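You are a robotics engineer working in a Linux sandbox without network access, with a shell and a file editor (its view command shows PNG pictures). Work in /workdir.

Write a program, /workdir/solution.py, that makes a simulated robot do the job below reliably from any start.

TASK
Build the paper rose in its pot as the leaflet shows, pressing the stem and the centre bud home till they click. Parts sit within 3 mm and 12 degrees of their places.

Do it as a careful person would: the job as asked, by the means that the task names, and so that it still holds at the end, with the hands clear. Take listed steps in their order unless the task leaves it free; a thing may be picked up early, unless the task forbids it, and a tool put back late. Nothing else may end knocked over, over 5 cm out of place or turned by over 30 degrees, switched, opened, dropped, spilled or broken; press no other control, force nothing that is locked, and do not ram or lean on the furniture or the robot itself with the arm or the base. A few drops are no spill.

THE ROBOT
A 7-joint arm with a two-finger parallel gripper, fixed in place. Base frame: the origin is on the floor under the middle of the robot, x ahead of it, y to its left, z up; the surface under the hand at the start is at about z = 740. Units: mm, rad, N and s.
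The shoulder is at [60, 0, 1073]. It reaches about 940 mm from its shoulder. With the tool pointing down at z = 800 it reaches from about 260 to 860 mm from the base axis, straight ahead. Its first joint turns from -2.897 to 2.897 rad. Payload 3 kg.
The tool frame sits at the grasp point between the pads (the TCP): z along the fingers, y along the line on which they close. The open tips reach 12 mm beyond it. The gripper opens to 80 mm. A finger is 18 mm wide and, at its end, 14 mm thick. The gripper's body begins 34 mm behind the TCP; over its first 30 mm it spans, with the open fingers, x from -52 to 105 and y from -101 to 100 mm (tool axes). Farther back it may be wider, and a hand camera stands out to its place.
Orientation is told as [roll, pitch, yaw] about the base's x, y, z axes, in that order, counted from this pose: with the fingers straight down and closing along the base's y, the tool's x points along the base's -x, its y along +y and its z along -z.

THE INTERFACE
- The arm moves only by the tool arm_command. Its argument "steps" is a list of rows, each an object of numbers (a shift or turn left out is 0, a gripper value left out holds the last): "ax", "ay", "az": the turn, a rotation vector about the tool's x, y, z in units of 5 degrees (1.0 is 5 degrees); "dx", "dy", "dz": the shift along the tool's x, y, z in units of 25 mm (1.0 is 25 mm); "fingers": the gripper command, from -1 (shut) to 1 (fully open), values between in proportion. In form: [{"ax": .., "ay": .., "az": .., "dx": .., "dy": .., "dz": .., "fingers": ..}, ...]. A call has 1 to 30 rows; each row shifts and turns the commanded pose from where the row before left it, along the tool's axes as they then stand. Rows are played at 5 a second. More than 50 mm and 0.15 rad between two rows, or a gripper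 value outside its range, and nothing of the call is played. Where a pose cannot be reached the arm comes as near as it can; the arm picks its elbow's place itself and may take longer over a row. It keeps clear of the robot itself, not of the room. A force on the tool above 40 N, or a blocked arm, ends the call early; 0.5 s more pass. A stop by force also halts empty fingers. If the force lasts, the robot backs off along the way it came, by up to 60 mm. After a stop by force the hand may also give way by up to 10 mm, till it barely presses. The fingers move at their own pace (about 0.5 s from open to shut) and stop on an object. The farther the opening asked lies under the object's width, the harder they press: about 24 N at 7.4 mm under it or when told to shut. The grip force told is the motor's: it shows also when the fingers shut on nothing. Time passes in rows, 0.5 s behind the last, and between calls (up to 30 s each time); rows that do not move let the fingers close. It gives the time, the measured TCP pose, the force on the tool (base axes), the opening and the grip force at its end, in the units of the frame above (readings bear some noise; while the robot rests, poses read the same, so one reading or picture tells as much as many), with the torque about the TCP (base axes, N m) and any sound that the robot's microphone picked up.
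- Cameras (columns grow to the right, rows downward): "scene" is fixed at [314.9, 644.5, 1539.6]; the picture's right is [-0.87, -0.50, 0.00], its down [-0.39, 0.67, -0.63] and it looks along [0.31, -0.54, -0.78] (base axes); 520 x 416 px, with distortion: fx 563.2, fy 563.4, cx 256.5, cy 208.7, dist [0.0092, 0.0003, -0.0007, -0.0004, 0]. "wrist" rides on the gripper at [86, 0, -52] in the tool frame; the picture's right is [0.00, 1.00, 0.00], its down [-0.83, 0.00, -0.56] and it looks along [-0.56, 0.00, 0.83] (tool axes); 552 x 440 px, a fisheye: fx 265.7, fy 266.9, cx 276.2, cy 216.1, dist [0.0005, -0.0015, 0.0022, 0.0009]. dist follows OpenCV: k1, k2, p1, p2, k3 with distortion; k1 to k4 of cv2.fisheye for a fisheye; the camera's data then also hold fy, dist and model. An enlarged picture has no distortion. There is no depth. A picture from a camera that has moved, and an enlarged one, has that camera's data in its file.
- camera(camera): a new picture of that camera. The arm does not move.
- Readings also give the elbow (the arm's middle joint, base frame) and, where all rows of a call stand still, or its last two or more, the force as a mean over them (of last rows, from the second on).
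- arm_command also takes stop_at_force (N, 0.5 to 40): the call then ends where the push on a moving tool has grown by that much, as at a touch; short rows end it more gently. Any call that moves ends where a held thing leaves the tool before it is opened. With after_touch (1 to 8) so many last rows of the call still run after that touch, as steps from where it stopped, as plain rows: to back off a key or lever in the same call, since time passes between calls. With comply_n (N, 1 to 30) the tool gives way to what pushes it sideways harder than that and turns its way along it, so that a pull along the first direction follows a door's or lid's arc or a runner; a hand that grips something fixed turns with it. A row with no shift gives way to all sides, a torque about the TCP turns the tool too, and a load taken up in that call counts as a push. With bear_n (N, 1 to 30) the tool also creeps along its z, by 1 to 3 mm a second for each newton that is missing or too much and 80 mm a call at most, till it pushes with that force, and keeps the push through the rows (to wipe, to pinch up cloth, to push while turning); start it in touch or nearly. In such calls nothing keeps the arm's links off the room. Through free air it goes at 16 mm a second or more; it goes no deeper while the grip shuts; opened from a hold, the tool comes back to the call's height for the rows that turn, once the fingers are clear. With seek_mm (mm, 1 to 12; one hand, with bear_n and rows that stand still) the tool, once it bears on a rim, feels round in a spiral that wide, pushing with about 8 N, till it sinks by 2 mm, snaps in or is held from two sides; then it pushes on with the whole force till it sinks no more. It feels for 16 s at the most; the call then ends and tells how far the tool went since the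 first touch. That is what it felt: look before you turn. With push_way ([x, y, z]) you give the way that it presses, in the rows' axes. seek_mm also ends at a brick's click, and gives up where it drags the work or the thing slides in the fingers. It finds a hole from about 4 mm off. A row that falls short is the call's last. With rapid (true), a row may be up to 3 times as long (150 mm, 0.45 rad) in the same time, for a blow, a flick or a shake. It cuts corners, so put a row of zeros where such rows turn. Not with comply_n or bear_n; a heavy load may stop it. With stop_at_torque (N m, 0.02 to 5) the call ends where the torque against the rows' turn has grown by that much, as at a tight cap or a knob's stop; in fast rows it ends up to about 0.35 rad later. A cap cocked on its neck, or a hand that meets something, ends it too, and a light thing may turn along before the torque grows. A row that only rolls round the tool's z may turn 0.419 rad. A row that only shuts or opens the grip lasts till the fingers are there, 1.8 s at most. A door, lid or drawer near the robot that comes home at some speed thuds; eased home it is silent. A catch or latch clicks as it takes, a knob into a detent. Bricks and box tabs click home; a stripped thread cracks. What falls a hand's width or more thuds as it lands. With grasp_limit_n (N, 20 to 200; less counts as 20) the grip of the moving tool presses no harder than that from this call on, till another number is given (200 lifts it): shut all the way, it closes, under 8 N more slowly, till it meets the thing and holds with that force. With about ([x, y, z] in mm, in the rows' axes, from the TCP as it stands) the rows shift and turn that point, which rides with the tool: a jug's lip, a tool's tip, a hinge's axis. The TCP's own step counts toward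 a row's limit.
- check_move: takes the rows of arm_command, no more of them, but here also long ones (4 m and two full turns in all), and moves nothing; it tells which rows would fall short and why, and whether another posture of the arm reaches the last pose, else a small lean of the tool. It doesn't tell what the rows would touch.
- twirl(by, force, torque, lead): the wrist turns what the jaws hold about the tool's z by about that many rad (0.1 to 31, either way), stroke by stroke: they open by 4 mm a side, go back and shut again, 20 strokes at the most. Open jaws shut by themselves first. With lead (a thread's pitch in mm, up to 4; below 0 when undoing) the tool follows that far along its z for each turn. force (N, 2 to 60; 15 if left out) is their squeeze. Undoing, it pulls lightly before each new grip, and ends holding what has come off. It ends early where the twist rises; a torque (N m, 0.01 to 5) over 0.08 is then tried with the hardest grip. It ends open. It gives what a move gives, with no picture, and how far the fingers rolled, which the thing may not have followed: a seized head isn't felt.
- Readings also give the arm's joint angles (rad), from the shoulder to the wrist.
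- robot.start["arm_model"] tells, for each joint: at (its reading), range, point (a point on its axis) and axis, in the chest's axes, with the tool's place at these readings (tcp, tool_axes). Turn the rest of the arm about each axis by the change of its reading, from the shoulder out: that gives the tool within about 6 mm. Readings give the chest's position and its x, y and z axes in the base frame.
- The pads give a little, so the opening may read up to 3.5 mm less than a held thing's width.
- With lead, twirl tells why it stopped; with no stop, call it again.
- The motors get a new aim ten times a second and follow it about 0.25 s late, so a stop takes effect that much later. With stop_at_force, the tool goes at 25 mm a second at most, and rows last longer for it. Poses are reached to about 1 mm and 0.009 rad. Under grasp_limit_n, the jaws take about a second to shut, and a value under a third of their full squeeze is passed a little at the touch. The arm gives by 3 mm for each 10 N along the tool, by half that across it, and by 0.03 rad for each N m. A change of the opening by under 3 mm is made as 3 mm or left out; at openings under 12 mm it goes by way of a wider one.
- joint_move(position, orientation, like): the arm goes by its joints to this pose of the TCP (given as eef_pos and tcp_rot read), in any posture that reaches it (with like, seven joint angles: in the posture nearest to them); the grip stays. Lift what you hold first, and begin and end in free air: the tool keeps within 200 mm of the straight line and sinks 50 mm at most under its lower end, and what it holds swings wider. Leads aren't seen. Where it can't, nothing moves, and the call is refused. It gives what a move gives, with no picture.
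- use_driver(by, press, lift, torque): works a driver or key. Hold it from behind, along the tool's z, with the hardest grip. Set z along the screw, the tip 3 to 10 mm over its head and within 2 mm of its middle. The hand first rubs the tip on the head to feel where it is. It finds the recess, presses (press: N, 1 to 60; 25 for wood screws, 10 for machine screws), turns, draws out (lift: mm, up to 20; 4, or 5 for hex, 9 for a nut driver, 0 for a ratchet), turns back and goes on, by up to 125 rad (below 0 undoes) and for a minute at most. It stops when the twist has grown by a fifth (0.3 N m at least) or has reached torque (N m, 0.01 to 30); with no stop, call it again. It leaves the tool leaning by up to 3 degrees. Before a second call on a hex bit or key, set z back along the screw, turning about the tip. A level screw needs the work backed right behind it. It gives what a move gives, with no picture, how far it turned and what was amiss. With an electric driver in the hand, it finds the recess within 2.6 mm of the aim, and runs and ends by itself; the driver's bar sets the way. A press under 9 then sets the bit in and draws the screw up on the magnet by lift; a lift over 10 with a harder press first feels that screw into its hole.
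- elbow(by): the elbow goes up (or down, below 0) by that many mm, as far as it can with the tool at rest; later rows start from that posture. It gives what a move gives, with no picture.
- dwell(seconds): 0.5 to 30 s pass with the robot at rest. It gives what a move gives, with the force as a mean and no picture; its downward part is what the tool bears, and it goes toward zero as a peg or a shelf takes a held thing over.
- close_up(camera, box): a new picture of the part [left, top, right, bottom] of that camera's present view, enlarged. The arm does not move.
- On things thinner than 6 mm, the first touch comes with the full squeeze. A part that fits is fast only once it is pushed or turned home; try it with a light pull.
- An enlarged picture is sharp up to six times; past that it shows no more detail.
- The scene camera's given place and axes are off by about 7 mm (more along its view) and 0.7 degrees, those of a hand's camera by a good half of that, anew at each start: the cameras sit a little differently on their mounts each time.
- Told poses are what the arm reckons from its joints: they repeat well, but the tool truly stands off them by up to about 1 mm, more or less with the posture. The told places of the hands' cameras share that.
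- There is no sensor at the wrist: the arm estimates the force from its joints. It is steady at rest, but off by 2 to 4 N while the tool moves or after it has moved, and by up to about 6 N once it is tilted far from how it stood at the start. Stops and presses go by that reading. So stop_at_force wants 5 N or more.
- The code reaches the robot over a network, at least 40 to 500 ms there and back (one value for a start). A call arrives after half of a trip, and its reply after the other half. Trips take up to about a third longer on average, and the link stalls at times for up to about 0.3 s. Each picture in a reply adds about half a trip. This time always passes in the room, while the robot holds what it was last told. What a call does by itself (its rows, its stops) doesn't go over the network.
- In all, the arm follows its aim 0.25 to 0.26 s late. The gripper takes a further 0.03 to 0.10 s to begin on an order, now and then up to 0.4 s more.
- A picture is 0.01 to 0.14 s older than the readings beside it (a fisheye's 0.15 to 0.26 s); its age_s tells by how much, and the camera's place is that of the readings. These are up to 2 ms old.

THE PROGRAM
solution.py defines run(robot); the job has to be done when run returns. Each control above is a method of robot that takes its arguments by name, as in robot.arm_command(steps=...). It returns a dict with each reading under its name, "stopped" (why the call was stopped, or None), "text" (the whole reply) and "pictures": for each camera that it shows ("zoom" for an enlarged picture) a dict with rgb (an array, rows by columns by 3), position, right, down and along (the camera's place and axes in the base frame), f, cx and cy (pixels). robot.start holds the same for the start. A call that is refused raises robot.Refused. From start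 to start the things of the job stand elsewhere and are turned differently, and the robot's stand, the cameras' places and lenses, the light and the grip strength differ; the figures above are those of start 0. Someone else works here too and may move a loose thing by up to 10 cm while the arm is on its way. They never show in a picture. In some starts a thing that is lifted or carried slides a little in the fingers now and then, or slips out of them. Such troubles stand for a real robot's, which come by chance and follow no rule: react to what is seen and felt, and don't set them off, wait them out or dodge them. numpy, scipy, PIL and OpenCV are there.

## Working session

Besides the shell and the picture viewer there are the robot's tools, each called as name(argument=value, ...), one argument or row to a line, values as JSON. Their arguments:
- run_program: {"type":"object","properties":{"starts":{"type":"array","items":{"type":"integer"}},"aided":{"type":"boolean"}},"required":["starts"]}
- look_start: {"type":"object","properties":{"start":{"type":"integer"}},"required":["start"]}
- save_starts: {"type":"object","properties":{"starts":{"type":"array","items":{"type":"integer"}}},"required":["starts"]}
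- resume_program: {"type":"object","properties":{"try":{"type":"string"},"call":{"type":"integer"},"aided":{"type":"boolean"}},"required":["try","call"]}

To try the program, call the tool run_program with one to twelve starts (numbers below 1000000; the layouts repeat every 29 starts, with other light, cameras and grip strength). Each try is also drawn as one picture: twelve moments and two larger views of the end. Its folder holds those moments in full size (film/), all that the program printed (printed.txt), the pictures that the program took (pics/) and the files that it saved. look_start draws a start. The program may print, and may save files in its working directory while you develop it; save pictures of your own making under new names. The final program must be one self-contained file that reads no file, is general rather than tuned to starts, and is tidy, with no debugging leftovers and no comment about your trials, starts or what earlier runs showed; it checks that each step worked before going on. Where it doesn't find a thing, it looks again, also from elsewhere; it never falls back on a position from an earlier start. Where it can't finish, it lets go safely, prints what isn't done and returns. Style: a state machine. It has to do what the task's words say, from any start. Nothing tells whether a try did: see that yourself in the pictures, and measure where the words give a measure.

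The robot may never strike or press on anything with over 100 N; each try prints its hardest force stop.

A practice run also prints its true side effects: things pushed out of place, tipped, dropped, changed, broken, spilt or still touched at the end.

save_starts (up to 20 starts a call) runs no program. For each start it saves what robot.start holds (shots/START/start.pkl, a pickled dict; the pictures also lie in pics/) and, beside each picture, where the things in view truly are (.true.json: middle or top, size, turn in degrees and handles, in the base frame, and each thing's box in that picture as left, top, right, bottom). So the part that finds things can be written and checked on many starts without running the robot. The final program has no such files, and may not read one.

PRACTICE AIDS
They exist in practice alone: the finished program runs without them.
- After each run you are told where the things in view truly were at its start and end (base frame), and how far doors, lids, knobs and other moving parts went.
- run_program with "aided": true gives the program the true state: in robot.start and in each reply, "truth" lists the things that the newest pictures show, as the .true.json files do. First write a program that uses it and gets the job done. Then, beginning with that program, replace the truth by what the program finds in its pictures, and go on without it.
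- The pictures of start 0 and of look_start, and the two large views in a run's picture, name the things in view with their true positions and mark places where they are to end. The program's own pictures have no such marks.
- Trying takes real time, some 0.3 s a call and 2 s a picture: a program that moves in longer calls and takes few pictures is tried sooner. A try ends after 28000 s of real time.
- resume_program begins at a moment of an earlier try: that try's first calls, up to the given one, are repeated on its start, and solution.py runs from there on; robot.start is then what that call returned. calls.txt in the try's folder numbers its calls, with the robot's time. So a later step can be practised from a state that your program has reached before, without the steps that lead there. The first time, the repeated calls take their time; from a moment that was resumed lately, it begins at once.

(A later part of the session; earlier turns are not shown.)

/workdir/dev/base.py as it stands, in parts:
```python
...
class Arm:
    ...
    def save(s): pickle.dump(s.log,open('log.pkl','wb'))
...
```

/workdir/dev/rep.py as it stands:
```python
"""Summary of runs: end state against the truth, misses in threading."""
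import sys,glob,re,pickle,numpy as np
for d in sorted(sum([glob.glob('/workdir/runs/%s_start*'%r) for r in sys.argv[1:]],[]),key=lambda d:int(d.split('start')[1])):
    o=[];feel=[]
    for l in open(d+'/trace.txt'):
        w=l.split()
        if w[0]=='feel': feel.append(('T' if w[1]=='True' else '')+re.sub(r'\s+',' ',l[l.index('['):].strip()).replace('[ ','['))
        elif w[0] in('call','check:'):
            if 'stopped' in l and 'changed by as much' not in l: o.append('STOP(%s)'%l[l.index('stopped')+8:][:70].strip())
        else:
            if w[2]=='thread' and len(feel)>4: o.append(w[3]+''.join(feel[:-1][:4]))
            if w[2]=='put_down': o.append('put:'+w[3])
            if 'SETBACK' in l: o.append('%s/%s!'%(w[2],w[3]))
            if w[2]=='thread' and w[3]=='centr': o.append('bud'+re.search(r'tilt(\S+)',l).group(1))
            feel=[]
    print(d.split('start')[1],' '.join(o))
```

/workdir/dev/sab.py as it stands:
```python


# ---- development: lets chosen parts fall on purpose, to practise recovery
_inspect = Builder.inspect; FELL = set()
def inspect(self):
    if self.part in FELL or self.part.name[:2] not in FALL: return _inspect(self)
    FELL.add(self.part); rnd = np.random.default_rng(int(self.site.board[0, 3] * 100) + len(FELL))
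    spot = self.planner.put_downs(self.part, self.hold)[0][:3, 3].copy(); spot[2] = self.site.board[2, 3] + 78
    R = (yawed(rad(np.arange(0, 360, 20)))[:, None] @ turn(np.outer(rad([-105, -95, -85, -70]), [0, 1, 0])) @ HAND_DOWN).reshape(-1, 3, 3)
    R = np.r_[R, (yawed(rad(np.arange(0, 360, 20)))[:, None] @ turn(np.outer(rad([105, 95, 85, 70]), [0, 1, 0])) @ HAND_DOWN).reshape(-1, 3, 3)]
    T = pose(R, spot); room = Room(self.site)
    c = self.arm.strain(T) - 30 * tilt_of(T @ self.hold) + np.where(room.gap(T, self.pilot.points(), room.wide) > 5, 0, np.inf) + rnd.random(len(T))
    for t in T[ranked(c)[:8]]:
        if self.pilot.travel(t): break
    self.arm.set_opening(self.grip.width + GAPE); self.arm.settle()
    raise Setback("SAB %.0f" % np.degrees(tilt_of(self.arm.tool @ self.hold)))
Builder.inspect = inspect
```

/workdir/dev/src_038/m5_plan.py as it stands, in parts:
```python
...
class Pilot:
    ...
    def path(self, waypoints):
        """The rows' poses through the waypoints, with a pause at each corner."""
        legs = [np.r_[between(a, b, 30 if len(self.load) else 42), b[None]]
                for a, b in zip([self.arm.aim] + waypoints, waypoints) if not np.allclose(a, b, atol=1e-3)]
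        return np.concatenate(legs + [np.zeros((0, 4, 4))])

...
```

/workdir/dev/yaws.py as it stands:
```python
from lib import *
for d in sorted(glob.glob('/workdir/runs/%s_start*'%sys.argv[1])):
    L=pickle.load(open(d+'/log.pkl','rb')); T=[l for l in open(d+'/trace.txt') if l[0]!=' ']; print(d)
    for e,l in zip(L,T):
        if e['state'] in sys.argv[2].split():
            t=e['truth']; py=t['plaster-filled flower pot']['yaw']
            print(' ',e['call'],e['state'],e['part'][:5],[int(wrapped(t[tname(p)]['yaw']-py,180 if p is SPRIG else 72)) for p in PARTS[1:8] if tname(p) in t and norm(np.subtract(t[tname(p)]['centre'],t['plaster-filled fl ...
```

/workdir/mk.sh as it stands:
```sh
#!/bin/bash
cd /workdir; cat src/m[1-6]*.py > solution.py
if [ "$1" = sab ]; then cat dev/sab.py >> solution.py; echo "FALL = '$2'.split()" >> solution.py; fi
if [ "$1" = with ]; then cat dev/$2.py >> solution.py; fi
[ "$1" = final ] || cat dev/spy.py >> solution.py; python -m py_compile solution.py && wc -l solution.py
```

```bash
cd /workdir; python dev/yaws.py 040 "finish" | grep finish; python dev/rep.py 040; grep -n "leaf" -A1 runs/040_start68/trace.txt | cut -c1-260 | head -30; cat runs/040_start68/printed.txt | head
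```

```text
  685 finish centr [0, 0, 0, 0, 0, 1, -1] w80.1/0 
  635 finish centr [1, 1, 2, 3, 1, 0, -2] w79.9/0 
  589 finish centr [1, 0, -1, -1, 0, 1, -1] w79.9/0 
  666 finish centr [1, 1, 1, -1, 1, 1, 1] w80.0/0 
  662 finish centr [0, 0, -2, 1, 0, -2, 0] w80.1/0 
  756 finish centr [1, 0, -1, -1, 0, 0, -1] w80.0/0 
  876 finish centr [1, 1, 1, 2, 2, 1, 1] w80.0/0 
  730 finish centr [3, 1, 0, 0, 2, 1, 1] w80.0/0 
  617 finish centr [0, 0, -2, -1, -2, 2, 0] w80.0/0 
  671 finish centr [1, 0, -1, -2, -2, 1, 0] w80.1/0 
  655 finish centr [0, 0, -1, 0, -1, 3, 1] w80.0/0 
60 put:centr bud-60
62 cream[0.1 0.5 5.7]T[-0.3 0.7 -0.7][1.8 -0.8 5. ][1.6 -0.2 -7.6] put:centr bud-64
63 bud-93
64 reach/red! put:centr bud-63
65 locate/cream! thread/centr! bud+90 bud+90
66 leaf[0.5 -0.3 6.1]T[0.1 0.1 -1.4][1.5 -0.4 5.6][0.9 -0.4 -7. ] STOP(in row 3: the held thing left the tool; the commanded pose is now the) grasp/cream! thread/deep! put:deep put:centr bud+1
67 STOP(in row 5: the held thing left the tool; the commanded pose is now the) aim/leaf! verify/leaf! put:leaf put:leaf leaf[0.9 0.2 6.2]T[-0.7 0.1 -0.6][2.7 0.1 6.2]T[1.5 0.6 1.1] STOP(in row 5: the held thing left the tool; the commanded pose is now the) put:centr put_down/centr! bud-64
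68 STOP(in row 1: the force on the tool passed its limit at 40 N (the readings) grasp/leaf! reach/red! put:centr bud-69
69 bud-49
70 put:centr bud-61
75 aim/pale! bud+90
19:121 t144 locate leaf  cpu4.5 w13.6/0 tilt+0 [lea q0.86 0.9,0.6,-0.1 1,11,0] 
20:131 t156 reach leaf  cpu0.6 w20.6/0 tilt+36 [lea q0.93 0.1,-0.1,-0.1 -0,0,-0] 
21-      call 142 {'grasp_limit_n': 20} z755.8 ['stopped in row 1: the force on the tool passed its limit at 40 N (the readings are from after the stop); the c']
22:138 t163 grasp leaf  cpu0.0 w20.0/0 tilt+36  SETBACK the fingers did not close on it as they should
23:144 t166 recover leaf  cpu0.0 w20.0/0 tilt+36  
24:146 t180 survey leaf  cpu1.0 w20.0/0 tilt+15  
25:159 t190 locate leaf  cpu3.7 w20.0/0 tilt+0 [lea q0.86 1.0,0.4,-0.5 1,11,0] 
26:168 t201 reach leaf  cpu0.6 w20.0/0 tilt+36 [lea q0.93 -0.2,-0.2,-0.1 -0,1,-0] 
27:175 t209 grasp leaf  cpu0.1 w12.6/18 tilt+36 [lea q0.84 -0.4,0.4,0.4 0,0,-0] 
28:182 t210 inspect leaf  cpu0.1 w12.6/18 tilt+36 [lea q0.87 -0.2,0.4,0.1 0,0,-0] 
29-      call 187 swing off [ 0.3  0.  -0.3 -0.  -0.  -0.   0. ]
30:184 t224 aim leaf  cpu1.0 w12.6/18 tilt-75 [tip q0.93 1.1,1.0,0.3 0,-0,-0] 
31-      feel False [ 0.8 -0.4  5.8]
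--
34:194 t243 thread leaf  cpu0.6 w12.6/18 tilt-74 [lea q0.90 -0.3,0.0,0.4 -0,-0,-0] [lea q0.91 0.1,0.0,-0.0 -0,-0,-0] 
35:210 t245 release leaf  cpu0.0 w20.6/0 tilt-74  
36:212 t258 verify leaf  cpu3.0 w20.6/0 tilt-0 [lea q0.89 0.3,-0.1,-0.8 -0,0,0] [lea q0.89 0.3,-0.1,-0.8 -0,0,-12] [lea q0.15 0.2,-0.2,-1.1 0,0,-1] [lea q0.15 0.2,-0.0,-1.3 0,0,1] [lea q0.16 0.4,-0.1,-1.1 0,0,3] [lea q0.18 0.2,-0.2,-1.3 0,0,1] [lea q0.25 0.3,-
37:224 t280 nudge leaf  cpu0.3 w0.0/0 tilt-25  
38:235 t289 verify leaf  cpu3.0 w0.0/0 tilt+0 [lea q0.86 -0.4,0.3,-0.7 -0,-0,2] [lea q0.86 -0.4,0.3,-0.7 -0,-0,-10] [lea q0.16 -0.1,0.2,-1.0 -0,-0,1] [lea q0.16 -0.0,-0.3,-1.4 -1,-1,3] [lea q0.17 -0.3,0.1,-1.1 -0,-0,-3] [lea q0.19 -0.2,0.5,3.1 -2,-1,0] [lea q0
39-244 t298 locate calyx cpu2.2 w0.0/0 tilt-0 [cal q0.93 0.2,1.1,-0.7 0,-0,-5] 
leaf sprig: the fingers did not close on it as t; red: it has moved; The rose is built.
```

```bash
cd /workdir; ./mk.sh final; cp -r src dev/src_040; cp solution.py dev/final_040.py; tail -12 solution.py; awk 'length>120' solution.py | wc -l; grep -c "spy\|LOG\|TRUTH" solution.py
```

```text
2035 solution.py
                self.arm.feel(shifted(self.arm.aim, (TABLE_TOP - self.arm.aim[2, 3]) * UP), 6, 5)
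                self.let_go()
        return self.finish

    def finish(self):
        """Leaves the open hand well clear of the rose."""
        self.arm.move(shifted(self.arm.aim, 50 * UP))
        self.arm.set_opening(80)


def run(robot):
    Builder(robot).run()
0
0
```

run_program(
  starts=[100,101,102,103,104,105,106,107,108,109,110,111],
)

```text
start 100: the program ran to its end; ended at 745 s after 632 calls; force stops 0; side effects: none; picture: runs/041_start100/film.png
truly, at the start (base frame, mm): leaf sprig middle [308.0, 692.0, 764.0], turned 67.0 degrees; green calyx middle [363.0, 784.0, 759.0], turned 116.0 degrees; white petal layer middle [360.0, 370.0, 751.0], turned 147.0 degrees; cream petal layer middle [204.0, 717.0, 760.0], turned 142.0 degrees; pale pink petal layer middle [722.0, 457.0, 760.0], turned -128.0 degrees; deep pink petal layer middle [580.0, 330.0, 760.0], turned -131.0 degrees; red petal layer middle [552.0, 530.0, 760.0], turned 122.0 degrees; rose stem middle [419.0, 694.0, 798.0], turned -45.0 degrees; centre bud middle [350.0, 570.0, 757.0], turned 41.0 degrees
truly, at the end (base frame, mm): leaf sprig middle [472.0, 599.0, 814.0], turned 135.0 degrees; green calyx middle [471.0, 601.0, 839.0], turned 99.0 degrees; white petal layer middle [472.0, 599.0, 860.0], turned 169.0 degrees; cream petal layer middle [471.0, 599.0, 863.0], turned 28.0 degrees; pale pink petal layer middle [471.0, 599.0, 866.0], turned 99.0 degrees; deep pink petal layer middle [472.0, 599.0, 869.0], turned 174.0 degrees; red petal layer middle [471.0, 599.0, 872.0], turned 28.0 degrees; centre bud middle [472.0, 599.0, 880.0], turned -67.0 degrees; plaster-filled flower pot middle [472.0, 599.0, 774.0], turned -45.0 degrees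; rose project board middle [443.0, 571.0, 754.0], turned -45.0 degrees; rose leaflet middle [648.0, 774.0, 873.0], turned -42.0 degrees
The rose is built.

start 101: the program ran to its end; ended at 955 s after 649 calls; force stops 0; side effects: none; picture: runs/041_start101/film.png
truly, at the start (base frame, mm): leaf sprig middle [416.0, 718.0, 764.0], turned -72.0 degrees; green calyx middle [337.0, 621.0, 759.0], turned 180.0 degrees; white petal layer middle [688.0, 361.0, 760.0], turned 88.0 degrees; cream petal layer middle [312.0, 535.0, 760.0], turned -155.0 degrees; pale pink petal layer middle [600.0, 278.0, 760.0], turned -114.0 degrees; deep pink petal layer middle [477.0, 379.0, 760.0], turned -43.0 degrees; red petal layer middle [547.0, 453.0, 760.0], turned 115.0 degrees; rose stem middle [454.0, 659.0, 798.0], turned -45.0 degrees; centre bud middle [422.0, 534.0, 757.0], turned 143.0 degrees
truly, at the end (base frame, mm): leaf sprig middle [507.0, 563.0, 814.0], turned 133.0 degrees; green calyx middle [506.0, 565.0, 839.0], turned 99.0 degrees; white petal layer middle [507.0, 563.0, 860.0], turned 100.0 degrees; cream petal layer middle [507.0, 563.0, 863.0], turned 98.0 degrees; pale pink petal layer middle [507.0, 563.0, 866.0], turned 169.0 degrees; deep pink petal layer middle [507.0, 563.0, 869.0], turned -45.0 degrees; red petal layer middle [507.0, 563.0, 872.0], turned 97.0 degrees; centre bud middle [507.0, 563.0, 880.0], turned -141.0 degrees; plaster-filled flower pot middle [507.0, 563.0, 774.0], turned -45.0 degrees; rose project board middle [479.0, 535.0, 754.0], turned -45.0 degrees; rose leaflet middle [676.0, 737.0, 873.0], turned -42.0 degrees
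The rose is built.

start 102: the program ran to its end; ended at 816 s after 689 calls; force stops 0; side effects: none; picture: runs/041_start102/film.png
truly, at the start (base frame, mm): leaf sprig middle [613.0, 341.0, 764.0], turned -107.0 degrees; green calyx middle [781.0, 325.0, 759.0], turned 7.0 degrees; white petal layer middle [661.0, 6.0, 760.0], turned -157.0 degrees; cream petal layer middle [636.0, 483.0, 760.0], turned -56.0 degrees; pale pink petal layer middle [776.0, 59.0, 760.0], turned 171.0 degrees; deep pink petal layer middle [579.0, -83.0, 760.0], turned 149.0 degrees; red petal layer middle [544.0, 19.0, 760.0], turned 116.0 degrees; rose stem middle [737.0, 295.0, 798.0], turned -90.0 degrees; centre bud middle [627.0, 188.0, 757.0], turned -132.0 degrees; rose project board middle [667.0, 190.0, 754.0], turned -90.0 degrees; plaster-filled flower pot middle [707.0, 190.0, 774.0], turned -90.0 degrees
truly, at the end (base frame, mm): leaf sprig middle [707.0, 190.0, 814.0], turned 90.0 degrees; green calyx middle [709.0, 190.0, 839.0], turned -17.0 degrees; white petal layer middle [707.0, 190.0, 860.0], turned 56.0 degrees; cream petal layer middle [707.0, 190.0, 863.0], turned 125.0 degrees; pale pink petal layer middle [707.0, 190.0, 866.0], turned -162.0 degrees; deep pink petal layer middle [707.0, 190.0, 869.0], turned -90.0 degrees; red petal layer middle [707.0, 190.0, 872.0], turned 54.0 degrees; centre bud middle [707.0, 190.0, 880.0], turned 49.0 degrees; plaster-filled flower pot middle [707.0, 190.0, 774.0], turned -90.0 degrees; rose project board middle [667.0, 190.0, 754.0], turned -90.0 degrees; rose leaflet middle [935.0, 211.0, 873.0], turned -84.0 degrees
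centre bud: a move ended early: the held thing left the tool; the commanded pose is now the measured one
The rose is built.

start 103: the program ran to its end; ended at 1108 s after 884 calls; force stops 0; side effects: none; picture: runs/041_start103/film.png
truly, at the start (base frame, mm): leaf sprig middle [130.0, 717.0, 764.0], turned -61.0 degrees; green calyx middle [209.0, 826.0, 759.0], turned 66.0 degrees; white petal layer middle [624.0, 456.0, 760.0], turned -60.0 degrees; cream petal layer middle [193.0, 626.0, 757.0], turned 134.0 degrees; pale pink petal layer middle [437.0, 412.0, 760.0], turned -167.0 degrees; deep pink petal layer middle [525.0, 461.0, 760.0], turned -56.0 degrees; red petal layer middle [542.0, 331.0, 760.0], turned 129.0 degrees; rose stem middle [383.0, 730.0, 798.0], turned -45.0 degrees; centre bud middle [336.0, 605.0, 757.0], turned -177.0 degrees
truly, at the end (base frame, mm): leaf sprig middle [436.0, 634.0, 814.0], turned 154.0 degrees; green calyx middle [443.0, 653.0, 811.0], turned 131.0 degrees; white petal layer middle [624.0, 456.0, 760.0], turned -60.0 degrees; cream petal layer middle [193.0, 626.0, 757.0], turned 134.0 degrees; pale pink petal layer middle [437.0, 412.0, 760.0], turned -167.0 degrees; deep pink petal layer middle [525.0, 461.0, 760.0], turned -56.0 degrees; red petal layer middle [542.0, 331.0, 760.0], turned 129.0 degrees; rose stem middle [436.0, 634.0, 824.0], turned -81.0 degrees; centre bud middle [336.0, 607.0, 757.0], turned 98.0 degrees; plaster-filled flower pot middle [436.0, 634.0, 774.0], turned -45.0 degrees; rose project board middle [408.0, 606.0, 754.0], turned -45.0 degrees; rose leaflet middle [565.0, 846.0, 873.0], turned -50.0 degrees
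calyx: a move ended early: stopped in row 4: the held thing left the tool; the commanded pose is now the measured one
calyx: it is not where it was expected
calyx: it is not where it was expected
calyx: it is not where it was expected
calyx: it is not where it was expected
calyx: it is not where it was expected
calyx: it is not where it was expected
calyx: it is not where it was expected
calyx: it is not where it was expected
calyx: it is not where it was expected
calyx: it is not where it was expected
calyx: it is not where it was expected
calyx: it is not where it was expected
calyx: it is not where it was expected
calyx: it is not where it was expected
Not done: calyx, white petal layer, cream petal layer, pale pink petal layer, deep pink petal layer, red petal layer, centre bud

start 104: the program ran to its end; ended at 1079 s after 695 calls; force stops 0; side effects: none; picture: runs/041_start104/film.png
truly, at the start (base frame, mm): leaf sprig middle [364.0, 489.0, 764.0], turned -108.0 degrees; green calyx middle [607.0, 577.0, 759.0], turned 46.0 degrees; white petal layer middle [648.0, 502.0, 760.0], turned -87.0 degrees; cream petal layer middle [282.0, 564.0, 760.0], turned 103.0 degrees; pale pink petal layer middle [409.0, 405.0, 755.0], turned 141.0 degrees; deep pink petal layer middle [379.0, 315.0, 751.0], turned -137.0 degrees; red petal layer middle [597.0, 321.0, 760.0], turned -88.0 degrees; rose stem middle [419.0, 694.0, 798.0], turned -45.0 degrees; centre bud middle [431.0, 528.0, 757.0], turned 77.0 degrees
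truly, at the end (base frame, mm): leaf sprig middle [472.0, 599.0, 814.0], turned 136.0 degrees; green calyx middle [473.0, 598.0, 839.0], turned -45.0 degrees; white petal layer middle [472.0, 599.0, 860.0], turned -46.0 degrees; cream petal layer middle [472.0, 599.0, 863.0], turned 28.0 degrees; pale pink petal layer middle [472.0, 599.0, 866.0], turned -47.0 degrees; deep pink petal layer middle [472.0, 599.0, 869.0], turned -117.0 degrees; red petal layer middle [472.0, 599.0, 872.0], turned -118.0 degrees; centre bud middle [472.0, 599.0, 880.0], turned 152.0 degrees; plaster-filled flower pot middle [472.0, 599.0, 774.0], turned -45.0 degrees; rose project board middle [443.0, 571.0, 754.0], turned -45.0 degrees; rose leaflet middle [673.0, 730.0, 873.0], turned -49.0 degrees
stem: there is no way to the pot
cream petal layer: it has moved
The rose is built.

start 105: the program ran to its end; ended at 1034 s after 627 calls; force stops 0; side effects: none; picture: runs/041_start105/film.png
truly, at the start (base frame, mm): leaf sprig middle [780.0, 339.0, 764.0], turned -81.0 degrees; green calyx middle [654.0, 488.0, 750.0], turned 14.0 degrees; white petal layer middle [581.0, -146.0, 760.0], turned 56.0 degrees; cream petal layer middle [572.0, 447.0, 757.0], turned -4.0 degrees; pale pink petal layer middle [570.0, 166.0, 760.0], turned 28.0 degrees; deep pink petal layer middle [459.0, 63.0, 751.0], turned 53.0 degrees; red petal layer middle [656.0, -69.0, 760.0], turned -101.0 degrees; rose stem middle [737.0, 245.0, 798.0], turned -90.0 degrees; centre bud middle [660.0, 208.0, 757.0], turned 8.0 degrees; rose project board middle [667.0, 140.0, 754.0], turned -90.0 degrees; plaster-filled flower pot middle [707.0, 140.0, 774.0], turned -90.0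 degrees
truly, at the end (base frame, mm): leaf sprig middle [707.0, 140.0, 814.0], turned -90.0 degrees; green calyx middle [705.0, 140.0, 839.0], turned -162.0 degrees; white petal layer middle [707.0, 140.0, 860.0], turned 55.0 degrees; cream petal layer middle [707.0, 140.0, 863.0], turned -92.0 degrees; pale pink petal layer middle [707.0, 140.0, 866.0], turned 56.0 degrees; deep pink petal layer middle [707.0, 140.0, 869.0], turned 53.0 degrees; red petal layer middle [707.0, 140.0, 872.0], turned -90.0 degrees; centre bud middle [707.0, 140.0, 880.0], turned -152.0 degrees; plaster-filled flower pot middle [707.0, 140.0, 774.0], turned -90.0 degrees; rose project board middle [667.0, 140.0, 754.0], turned -90.0 degrees; rose leaflet middle [921.0, 83.0, 873.0], turned -87.0 degrees
The rose is built.

start 106: the program ran to its end; ended at 854 s after 644 calls; force stops 0; side effects: none; picture: runs/041_start106/film.png
truly, at the start (base frame, mm): leaf sprig middle [472.0, 660.0, 764.0], turned -67.0 degrees; green calyx middle [408.0, 335.0, 750.0], turned 168.0 degrees; white petal layer middle [743.0, 288.0, 760.0], turned -172.0 degrees; cream petal layer middle [571.0, 467.0, 760.0], turned -136.0 degrees; pale pink petal layer middle [596.0, 158.0, 751.0], turned 53.0 degrees; deep pink petal layer middle [644.0, 203.0, 760.0], turned -165.0 degrees; red petal layer middle [810.0, 143.0, 752.0], turned 52.0 degrees; rose stem middle [595.0, 518.0, 798.0], turned -45.0 degrees; centre bud middle [569.0, 373.0, 757.0], turned -119.0 degrees
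truly, at the end (base frame, mm): leaf sprig middle [648.0, 422.0, 814.0], turned -45.0 degrees; green calyx middle [646.0, 422.0, 839.0], turned 171.0 degrees; white petal layer middle [648.0, 422.0, 860.0], turned 171.0 degrees; cream petal layer middle [648.0, 422.0, 863.0], turned -118.0 degrees; pale pink petal layer middle [648.0, 422.0, 866.0], turned -115.0 degrees; deep pink petal layer middle [648.0, 422.0, 869.0], turned 171.0 degrees; red petal layer middle [648.0, 422.0, 872.0], turned 170.0 degrees; centre bud middle [648.0, 422.0, 880.0], turned -95.0 degrees; plaster-filled flower pot middle [648.0, 422.0, 774.0], turned -45.0 degrees; rose project board middle [620.0, 394.0, 754.0], turned -45.0 degrees; rose leaflet middle [856.0, 549.0, 873.0], turned -46.0 degrees
The rose is built.

start 107: the program ran to its end; ended at 846 s after 740 calls; force stops 0; side effects: none; picture: runs/041_start107/film.png
truly, at the start (base frame, mm): leaf sprig middle [460.0, 331.0, 752.0], turned -71.0 degrees; green calyx middle [542.0, 154.0, 759.0], turned -120.0 degrees; white petal layer middle [707.0, -68.0, 760.0], turned -63.0 degrees; cream petal layer middle [729.0, 242.0, 760.0], turned -91.0 degrees; pale pink petal layer middle [598.0, -118.0, 760.0], turned 92.0 degrees; deep pink petal layer middle [538.0, -47.0, 760.0], turned -84.0 degrees; red petal layer middle [612.0, 53.0, 760.0], turned 162.0 degrees; rose stem middle [687.0, 245.0, 798.0], turned -90.0 degrees; centre bud middle [588.0, 102.0, 757.0], turned 64.0 degrees; rose project board middle [617.0, 140.0, 754.0], turned -90.0 degrees; plaster-filled flower pot middle [657.0, 140.0, 774.0], turned -90.0 degrees
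truly, at the end (base frame, mm): leaf sprig middle [657.0, 140.0, 814.0], turned 89.0 degrees; green calyx middle [657.0, 138.0, 839.0], turned -91.0 degrees; white petal layer middle [657.0, 140.0, 860.0], turned -92.0 degrees; cream petal layer middle [657.0, 140.0, 863.0], turned -92.0 degrees; pale pink petal layer middle [657.0, 140.0, 866.0], turned 124.0 degrees; deep pink petal layer middle [657.0, 140.0, 869.0], turned -161.0 degrees; red petal layer middle [657.0, 140.0, 872.0], turned 125.0 degrees; centre bud middle [657.0, 140.0, 880.0], turned 158.0 degrees; plaster-filled flower pot middle [657.0, 140.0, 774.0], turned -90.0 degrees; rose project board middle [617.0, 140.0, 754.0], turned -90.0 degrees; rose leaflet middle [905.0, 119.0, 873.0], turned -92.0 degrees
The rose is built.

start 108: the program ran to its end; ended at 1026 s after 804 calls; force stops 0; side effects: none; picture: runs/041_start108/film.png
truly, at the start (base frame, mm): leaf sprig middle [637.0, 123.0, 764.0], turned 77.0 degrees; green calyx middle [544.0, 418.0, 759.0], turned 54.0 degrees; white petal layer middle [529.0, 5.0, 757.0], turned 116.0 degrees; cream petal layer middle [617.0, 556.0, 754.0], turned 114.0 degrees; pale pink petal layer middle [765.0, 28.0, 760.0], turned 154.0 degrees; deep pink petal layer middle [749.0, 128.0, 760.0], turned 104.0 degrees; red petal layer middle [540.0, 122.0, 760.0], turned -117.0 degrees; rose stem middle [737.0, 345.0, 798.0], turned -90.0 degrees; centre bud middle [608.0, 243.0, 757.0], turned -130.0 degrees; rose project board middle [667.0, 240.0, 754.0], turned -90.0 degrees; plaster-filled flower pot middle [707.0, 240.0, 774.0], turned -90.0 degrees
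truly, at the end (base frame, mm): leaf sprig middle [706.0, 240.0, 814.0], turned -90.0 degrees; green calyx middle [749.0, 287.0, 759.0], turned -22.0 degrees; white petal layer middle [529.0, 5.0, 757.0], turned 116.0 degrees; cream petal layer middle [617.0, 556.0, 754.0], turned 114.0 degrees; pale pink petal layer middle [765.0, 28.0, 760.0], turned 154.0 degrees; deep pink petal layer middle [749.0, 128.0, 760.0], turned 104.0 degrees; red petal layer middle [540.0, 122.0, 760.0], turned -117.0 degrees; rose stem middle [706.0, 240.0, 824.0], turned -164.0 degrees; centre bud middle [609.0, 241.0, 757.0], turned -46.0 degrees; plaster-filled flower pot middle [706.0, 240.0, 774.0], turned -90.0 degrees; rose project board middle [667.0, 240.0, 754.0], turned -90.0 degrees; rose leaflet middle [951.0, 197.0, 873.0], turned -95.0 degrees
calyx: a move ended early: the held thing left the tool; the commanded pose is now the measured one
calyx: it can neither be gripped nor pushed into the open
calyx: it can neither be gripped nor pushed into the open
calyx: it can neither be gripped nor pushed into the open
calyx: it can neither be gripped nor pushed into the open
calyx: it can neither be gripped nor pushed into the open
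calyx: it can neither be gripped nor pushed into the open
calyx: it can neither be gripped nor pushed into the open
calyx: it can neither be gripped nor pushed into the open
calyx: it can neither be gripped nor pushed into the open
calyx: it can neither be gripped nor pushed into the open
calyx: it can neither be gripped nor pushed into the open
calyx: it can neither be gripped nor pushed into the open
Not done: calyx, white petal layer, cream petal layer, pale pink petal layer, deep pink petal layer, red petal layer, centre bud

start 109: the program ran to its end; ended at 868 s after 604 calls; force stops 0; side effects: none; picture: runs/041_start109/film.png
truly, at the start (base frame, mm): leaf sprig middle [549.0, 363.0, 764.0], turned -97.0 degrees; green calyx middle [580.0, 214.0, 759.0], turned 28.0 degrees; white petal layer middle [525.0, -71.0, 756.0], turned -129.0 degrees; cream petal layer middle [654.0, 349.0, 760.0], turned 60.0 degrees; pale pink petal layer middle [756.0, -38.0, 760.0], turned 44.0 degrees; deep pink petal layer middle [579.0, -206.0, 760.0], turned 39.0 degrees; red petal layer middle [649.0, -174.0, 760.0], turned 50.0 degrees; rose stem middle [737.0, 195.0, 798.0], turned -90.0 degrees; centre bud middle [634.0, 142.0, 757.0], turned 3.0 degrees; plaster-filled flower pot middle [707.0, 90.0, 774.0], turned -90.0 degrees; rose project board middle [667.0, 90.0, 754.0], turned -90.0 degrees
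truly, at the end (base frame, mm): leaf sprig middle [706.0, 90.0, 814.0], turned -89.0 degrees; green calyx middle [708.0, 92.0, 839.0], turned 54.0 degrees; white petal layer middle [707.0, 90.0, 860.0], turned -91.0 degrees; cream petal layer middle [707.0, 90.0, 863.0], turned 53.0 degrees; pale pink petal layer middle [707.0, 90.0, 866.0], turned -91.0 degrees; deep pink petal layer middle [707.0, 90.0, 869.0], turned 53.0 degrees; red petal layer middle [707.0, 90.0, 872.0], turned -90.0 degrees; centre bud middle [707.0, 90.0, 880.0], turned -152.0 degrees; plaster-filled flower pot middle [707.0, 90.0, 774.0], turned -90.0 degrees; rose project board middle [667.0, 90.0, 754.0], turned -90.0 degrees; rose leaflet middle [940.0, 42.0, 873.0], turned -96.0 degrees
The rose is built.

start 110: the program ran to its end; ended at 1097 s after 699 calls; force stops 0; side effects: none; picture: runs/041_start110/film.png
truly, at the start (base frame, mm): leaf sprig middle [661.0, 417.0, 764.0], turned 0.0 degrees; green calyx middle [540.0, 386.0, 759.0], turned 135.0 degrees; white petal layer middle [481.0, 65.0, 751.0], turned -142.0 degrees; cream petal layer middle [637.0, 315.0, 760.0], turned 78.0 degrees; pale pink petal layer middle [613.0, 232.0, 760.0], turned -15.0 degrees; deep pink petal layer middle [560.0, -68.0, 760.0], turned 35.0 degrees; red petal layer middle [779.0, -41.0, 760.0], turned 126.0 degrees; rose stem middle [737.0, 245.0, 798.0], turned -90.0 degrees; centre bud middle [633.0, 155.0, 757.0], turned -65.0 degrees; rose project board middle [667.0, 140.0, 754.0], turned -90.0 degrees; plaster-filled flower pot middle [707.0, 140.0, 774.0], turned -90.0 degrees
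truly, at the end (base frame, mm): leaf sprig middle [707.0, 140.0, 814.0], turned -90.0 degrees; white petal layer middle [707.0, 140.0, 860.0], turned 55.0 degrees; cream petal layer middle [707.0, 140.0, 863.0], turned -18.0 degrees; pale pink petal layer middle [707.0, 140.0, 866.0], turned -90.0 degrees; deep pink petal layer middle [707.0, 140.0, 869.0], turned 54.0 degrees; red petal layer middle [707.0, 140.0, 872.0], turned -164.0 degrees; centre bud middle [707.0, 140.0, 880.0], turned -112.0 degrees; plaster-filled flower pot middle [707.0, 140.0, 774.0], turned -90.0 degrees; rose project board middle [667.0, 140.0, 754.0], turned -90.0 degrees; rose leaflet middle [955.0, 112.0, 873.0], turned -93.0 degrees
red petal layer: a move ended early: stopped in row 3: the held thing left the tool; the commanded pose is now the measured one
red petal layer: it has shifted in the hand
The rose is built.

start 111: the program ran to its end; ended at 816 s after 666 calls; force stops 0; side effects: none; picture: runs/041_start111/film.png
truly, at the start (base frame, mm): leaf sprig middle [484.0, 478.0, 764.0], turned 9.0 degrees; green calyx middle [651.0, 394.0, 759.0], turned 62.0 degrees; white petal layer middle [690.0, 482.0, 760.0], turned 67.0 degrees; cream petal layer middle [308.0, 726.0, 760.0], turned -72.0 degrees; pale pink petal layer middle [679.0, 331.0, 760.0], turned -141.0 degrees; deep pink petal layer middle [552.0, 396.0, 760.0], turned -142.0 degrees; red petal layer middle [395.0, 716.0, 760.0], turned -127.0 degrees; rose stem middle [489.0, 694.0, 798.0], turned -45.0 degrees; centre bud middle [447.0, 584.0, 757.0], turned 170.0 degrees; plaster-filled flower pot middle [542.0, 599.0, 774.0], turned -45.0 degrees; rose project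 board middle [514.0, 571.0, 754.0], turned -45.0 degrees
truly, at the end (base frame, mm): leaf sprig middle [542.0, 599.0, 814.0], turned -44.0 degrees; green calyx middle [544.0, 600.0, 839.0], turned 28.0 degrees; white petal layer middle [542.0, 599.0, 860.0], turned 27.0 degrees; cream petal layer middle [542.0, 599.0, 863.0], turned 170.0 degrees; pale pink petal layer middle [542.0, 599.0, 866.0], turned -45.0 degrees; deep pink petal layer middle [542.0, 599.0, 869.0], turned 173.0 degrees; red petal layer middle [542.0, 599.0, 872.0], turned -118.0 degrees; centre bud middle [542.0, 599.0, 880.0], turned -84.0 degrees; plaster-filled flower pot middle [542.0, 599.0, 774.0], turned -45.0 degrees; rose project board middle [514.0, 571.0, 754.0], turned -45.0 degrees; rose leaflet middle [759.0, 722.0, 873.0], turned -51.0 degrees
leaf sprig: it is not where it was expected
The rose is built.
```

```bash
cd /workdir; ./mk.sh; cat dev/mont.py; ls runs/041_start103/pics | grep zoom.png | sort -n | tail -8; ls runs/041_start108/pics | grep zoom.png | sort -n | tail -4; python - <<'E'
from PIL import Image
import glob,os,numpy as np
def last(d,k,n): return sorted(glob.glob(f'/workdir/runs/{d}/pics/*{k}.png'),key=lambda f:int(os.path.basename(f).split('_')[0]))[-n:]
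fs=last('041_start103','zoom',2)+last('041_start103','wrist',5)[:1]+last('041_start108','zoom',2)+last('041_start108','wrist',2)[:1]
ims=[np.array(Image.open(f).convert('RGB').resize((440,400))) for f in fs]
Image.fromarray((255*(np.vstack([np.hstack(ims[:3]),np.hstack(ims[3:])])/255)**.75).astype(np.uint8)).save('/tmp/m.png')
E
```

```text
2092 solution.py
import sys,glob,numpy as np
from PIL import Image
def mont(ims,cols,out,size=None,gamma=1.0,rot=False):
    ims=[Image.open(i).convert('RGB') if isinstance(i,str) else Image.fromarray(i) if isinstance(i,np.ndarray) else i for i in ims]
    if size: ims=[i.resize((size,int(size*i.height/i.width)),Image.LANCZOS) for i in ims]
    w=max(i.width for i in ims);h=max(i.height for i in ims)
    M=Image.new('RGB',(w*cols,h*((len(ims)+cols-1)//cols)))
    for j,i in enumerate(ims): M.paste(i.rotate(180) if rot else i,(j%cols*w,j//cols*h))
    if gamma!=1: M=Image.fromarray((255*(np.array(M)/255)**gamma).astype(np.uint8))
    M.save(out)
824_zoom.png
828_zoom.png
859_zoom.png
863_zoom.png
895_zoom.png
900_zoom.png
934_zoom.png
938_zoom.png
828_zoom.png
832_zoom.png
852_zoom.png
856_zoom.png
```

View /tmp/m.png

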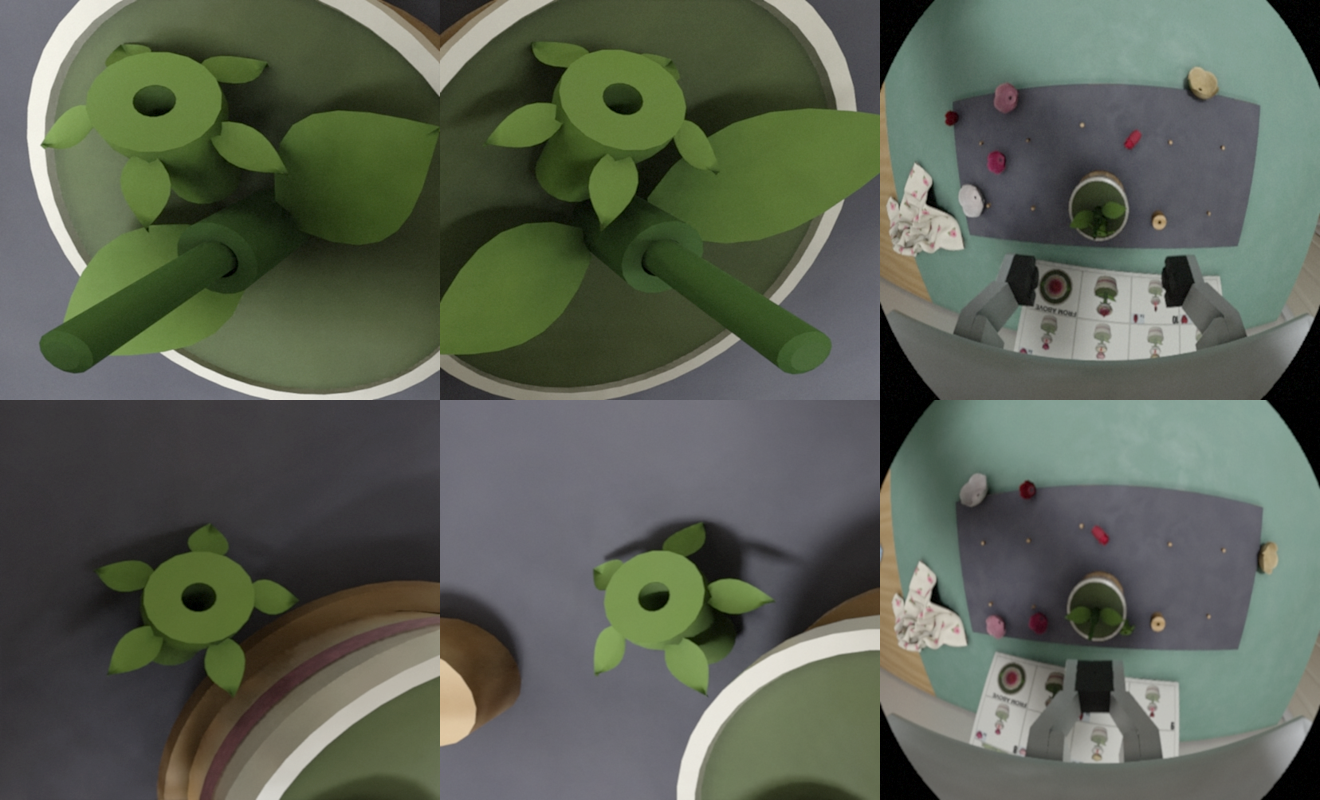

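run_program(
  starts=[103,108],
  aided=true,
)

```text
start 103: the program ran to its end; ended at 842 s after 699 calls; force stops 0; side effects: none; picture: runs/042_start103/film.png
truly, at the start (base frame, mm): leaf sprig middle [130.0, 717.0, 764.0], turned -61.0 degrees; green calyx middle [209.0, 826.0, 759.0], turned 66.0 degrees; white petal layer middle [624.0, 456.0, 760.0], turned -60.0 degrees; cream petal layer middle [193.0, 626.0, 757.0], turned 134.0 degrees; pale pink petal layer middle [437.0, 412.0, 760.0], turned -167.0 degrees; deep pink petal layer middle [525.0, 461.0, 760.0], turned -56.0 degrees; red petal layer middle [542.0, 331.0, 760.0], turned 129.0 degrees; rose stem middle [383.0, 730.0, 798.0], turned -45.0 degrees; centre bud middle [336.0, 605.0, 757.0], turned -177.0 degrees
truly, at the end (base frame, mm): leaf sprig middle [436.0, 635.0, 814.0], turned 138.0 degrees; white petal layer middle [436.0, 634.0, 860.0], turned -119.0 degrees; cream petal layer middle [436.0, 634.0, 863.0], turned -47.0 degrees; pale pink petal layer middle [436.0, 634.0, 866.0], turned -116.0 degrees; deep pink petal layer middle [436.0, 634.0, 869.0], turned -116.0 degrees; red petal layer middle [436.0, 634.0, 872.0], turned 97.0 degrees; centre bud middle [436.0, 634.0, 880.0], turned -100.0 degrees; plaster-filled flower pot middle [436.0, 634.0, 774.0], turned -45.0 degrees; rose project board middle [408.0, 606.0, 754.0], turned -45.0 degrees; rose leaflet middle [565.0, 846.0, 873.0], turned -50.0 degrees
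The rose is built.

start 108: the program ran to its end; ended at 782 s after 685 calls; force stops 0; side effects: none; picture: runs/042_start108/film.png
truly, at the start (base frame, mm): leaf sprig middle [637.0, 123.0, 764.0], turned 77.0 degrees; green calyx middle [544.0, 418.0, 759.0], turned 54.0 degrees; white petal layer middle [529.0, 5.0, 757.0], turned 116.0 degrees; cream petal layer middle [617.0, 556.0, 754.0], turned 114.0 degrees; pale pink petal layer middle [765.0, 28.0, 760.0], turned 154.0 degrees; deep pink petal layer middle [749.0, 128.0, 760.0], turned 104.0 degrees; red petal layer middle [540.0, 122.0, 760.0], turned -117.0 degrees; rose stem middle [737.0, 345.0, 798.0], turned -90.0 degrees; centre bud middle [608.0, 243.0, 757.0], turned -130.0 degrees; rose project board middle [667.0, 240.0, 754.0], turned -90.0 degrees; plaster-filled flower pot middle [707.0, 240.0, 774.0], turned -90.0 degrees
truly, at the end (base frame, mm): leaf sprig middle [706.0, 240.0, 814.0], turned -89.0 degrees; green calyx middle [709.0, 239.0, 839.0], turned -18.0 degrees; white petal layer middle [707.0, 239.0, 860.0], turned 125.0 degrees; cream petal layer middle [707.0, 240.0, 863.0], turned 53.0 degrees; pale pink petal layer middle [707.0, 239.0, 866.0], turned -163.0 degrees; deep pink petal layer middle [707.0, 240.0, 869.0], turned -19.0 degrees; red petal layer middle [707.0, 240.0, 872.0], turned -90.0 degrees; centre bud middle [707.0, 240.0, 880.0], turned -111.0 degrees; plaster-filled flower pot middle [707.0, 240.0, 774.0], turned -90.0 degrees; rose project board middle [667.0, 240.0, 754.0], turned -90.0 degrees; rose leaflet middle [951.0, 197.0, 873.0], turned -95.0 degrees
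deep pink: it has moved; The rose is built.
```

```bash
cd /workdir; cat dev/t_sweep.py; cat dev/sab.py; cat dev/drops.py; cat dev/tp.py | head -30
```

```text
from lib import *
class Rb: start=pickle.load(open('/workdir/shots/0/start.pkl','rb'))
arm=Arm(Rb); eye=Eye(arm); N={p.name:p for p in PARTS}
for e,n,F,g in pickle.load(open('/tmp/fallen%s.pkl'%sys.argv[1],'rb')):
    if g: continue
    s=mksite(e); part=N[n]; s.loose[part]=F; P=Planner(arm,eye,s); o=''; t=time.time()
    for k in range(3):
        import lib; DBG=lib.DBG=[]; W=P.sweeps(part,s.loose[part])
        if not len(W): o+=' NOSWEEP %s'%DBG[::3]; break
        d=(W[0,1]-W[0,0])[:3,3]; d*=SWEEP/norm(d); s.loose[part]=shifted(s.loose[part],d)
        o+=' %d->%s lean%.0f'%(len(W),s.on_board(place_of(s.loose[part],part.shape.middle))[:2].round(),np.degrees(tool_tilt(W[0,0])))
        if P.grips(part,s.loose[part]): o+=' ok'; break
    print(n[:6],s.on_board(place_of(F,part.shape.middle)).round(),'R %.0f'%norm(F[:2,3]),o,'%.0fs'%(time.time()-t))


# ---- development: lets chosen parts fall on purpose, to practise recovery
_inspect = Builder.inspect; FELL = set()
def inspect(self):
    if self.part in FELL or self.part.name[:2] not in FALL: return _inspect(self)
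    FELL.add(self.part); rnd = np.random.default_rng(int(self.site.board[0, 3] * 100) + len(FELL))
    spot = self.planner.put_downs(self.part, self.hold)[0][:3, 3].copy(); spot[2] = self.site.board[2, 3] + 78
    R = (yawed(rad(np.arange(0, 360, 20)))[:, None] @ turn(np.outer(rad([-105, -95, -85, -70]), [0, 1, 0])) @ HAND_DOWN).reshape(-1, 3, 3)
    R = np.r_[R, (yawed(rad(np.arange(0, 360, 20)))[:, None] @ turn(np.outer(rad([105, 95, 85, 70]), [0, 1, 0])) @ HAND_DOWN).reshape(-1, 3, 3)]
    T = pose(R, spot); room = Room(self.site)
    c = self.arm.strain(T) - 30 * tilt_of(T @ self.hold) + np.where(room.gap(T, self.pilot.points(), room.wide) > 5, 0, np.inf) + rnd.random(len(T))
    for t in T[ranked(c)[:8]]:
        if self.pilot.travel(t): break
    self.arm.set_opening(self.grip.width + GAPE); self.arm.settle()
    raise Setback("SAB %.0f" % np.degrees(tilt_of(self.arm.tool @ self.hold)))
Builder.inspect = inspect
from lib import *
import re
for d in sorted(glob.glob('/workdir/runs/0[23]*_start*')):
    if not os.path.exists(d+'/log.pkl') or int(d[14:17])<int(sys.argv[1]): continue
    T=[l.split() for l in open(d+'/trace.txt') if l[0]!=' ']
    if not any(w[2]=='recover' for w in T): continue
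    L=pickle.load(open(d+'/log.pkl','rb'))
    if len(L)!=len(T): continue
    for i,e in enumerate(L):
        if e['state']=='recover' and e['hold'] is None and L[i-1]['hold'] is not None:
            g=max(j for j in range(i) if L[j]['state']=='grasp'); p=next(q for q in PARTS if q.name==e['part'])
            nx=next((x for x in L[i:] if x['state'] in('locate','verify')),L[-1]); t=nx['truth'].get(tname(p)); B=inv(e['site']['board'])
            print(d[14:],e['part'][:5],L[i-1]['state'],'after %ds'%(int(T[i-1][1][1:])-int(T[g][1][1:])),'from',(place_of(B,L[i-1]['tool'][:3,3])-[0,40,0]).round(),'to',(place_of(B,t['centre'])-[0,40,0]).round(),t.get('tilt'),L[i-1]['res'][8:40])
from lib import *
L=pickle.load(open('/workdir/runs/%s/log.pkl'%sys.argv[1],'rb')); name=sys.argv[2]
P=next(p for p in PARTS if name in p.name); prev=None
for e in L:
    if e['part']==P.name and e['state'] in ('locate','grasp','put_down','release','verify'):
        t=next((v for k,v in e['truth'].items() if name in k),None); f=e['site']['loose'].get(P.name)
        if e['state']=='grasp' and e['hold'] is not None: print('   grip: tool tilt %.0f, rel %.0f'%(np.degrees(tool_tilt(e['tool'])),np.degrees(tool_tilt(inv(e['hold'])))),inv(e['hold'])[:3,3].round(1),end=''); continue
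        print('' if e['state']=='put_down' else '\n',e['call'],e['state'],t['centre'],t.get('tilt'),'est',f is not None and np.degrees(tilt_of(f)).round(),e['res'][:20],end='')
```

```bash
cd /workdir; ls; wc -l src/*.py; cat mk.sh; ls dev
```

```text
__pycache__
dev
mk.sh
pics
runs
shots
solution.py
src
start0
summ.py
   345 src/m1_arm.py
   174 src/m2_shapes.py
   236 src/m3_fit.py
   363 src/m4_site.py
   383 src/m5_plan.py
   534 src/m6_build.py
  2035 total
#!/bin/bash
cd /workdir; cat src/m[1-6]*.py > solution.py
if [ "$1" = sab ]; then cat dev/sab.py >> solution.py; echo "FALL = '$2'.split()" >> solution.py; fi
if [ "$1" = with ]; then cat dev/$2.py >> solution.py; fi
[ "$1" = final ] || cat dev/spy.py >> solution.py; python -m py_compile solution.py && wc -l solution.py
base.py
cal1.py
corr.pkl
cups.pkl
cups2.pkl
d1.py
drops.py
e1.py
e2.py
e3.py
e4.py
e4b.py
e4c.py
e5.py
e6.py
e7.py
e8.py
ed.py
final_040.py
fitcup.py
fitcup2.py
fitrest.py
he.pkl
jplot.py
lib.py
loc.pkl
mont.py
off.py
p1.py
p2.py
p3.py
p4.py
refit.py
rep.py
rest.pkl
rest.txt
sab.py
sab2.py
show.py
spy.py
src_033
src_038
src_040
t_board.py
t_bud.py
t_cal.py
t_cal2.py
t_col.py
t_fallen.py
t_flip.py
t_hand.py
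t_loc.py
t_loc2.py
t_loc3.py
t_log.py
t_mask.py
t_mos.py
t_nudge.py
t_peg.py
t_peg2.py
t_plan.py
t_plan2.py
t_plan3.py
t_slide.py
t_stem.py
t_sur.py
t_sv.py
t_svall.py
t_sweep.py
t_ver.py
t_why.py
t_x.py
tf.py
tp.py
tt.py
tw.py
vis0.py
yaws.py
```

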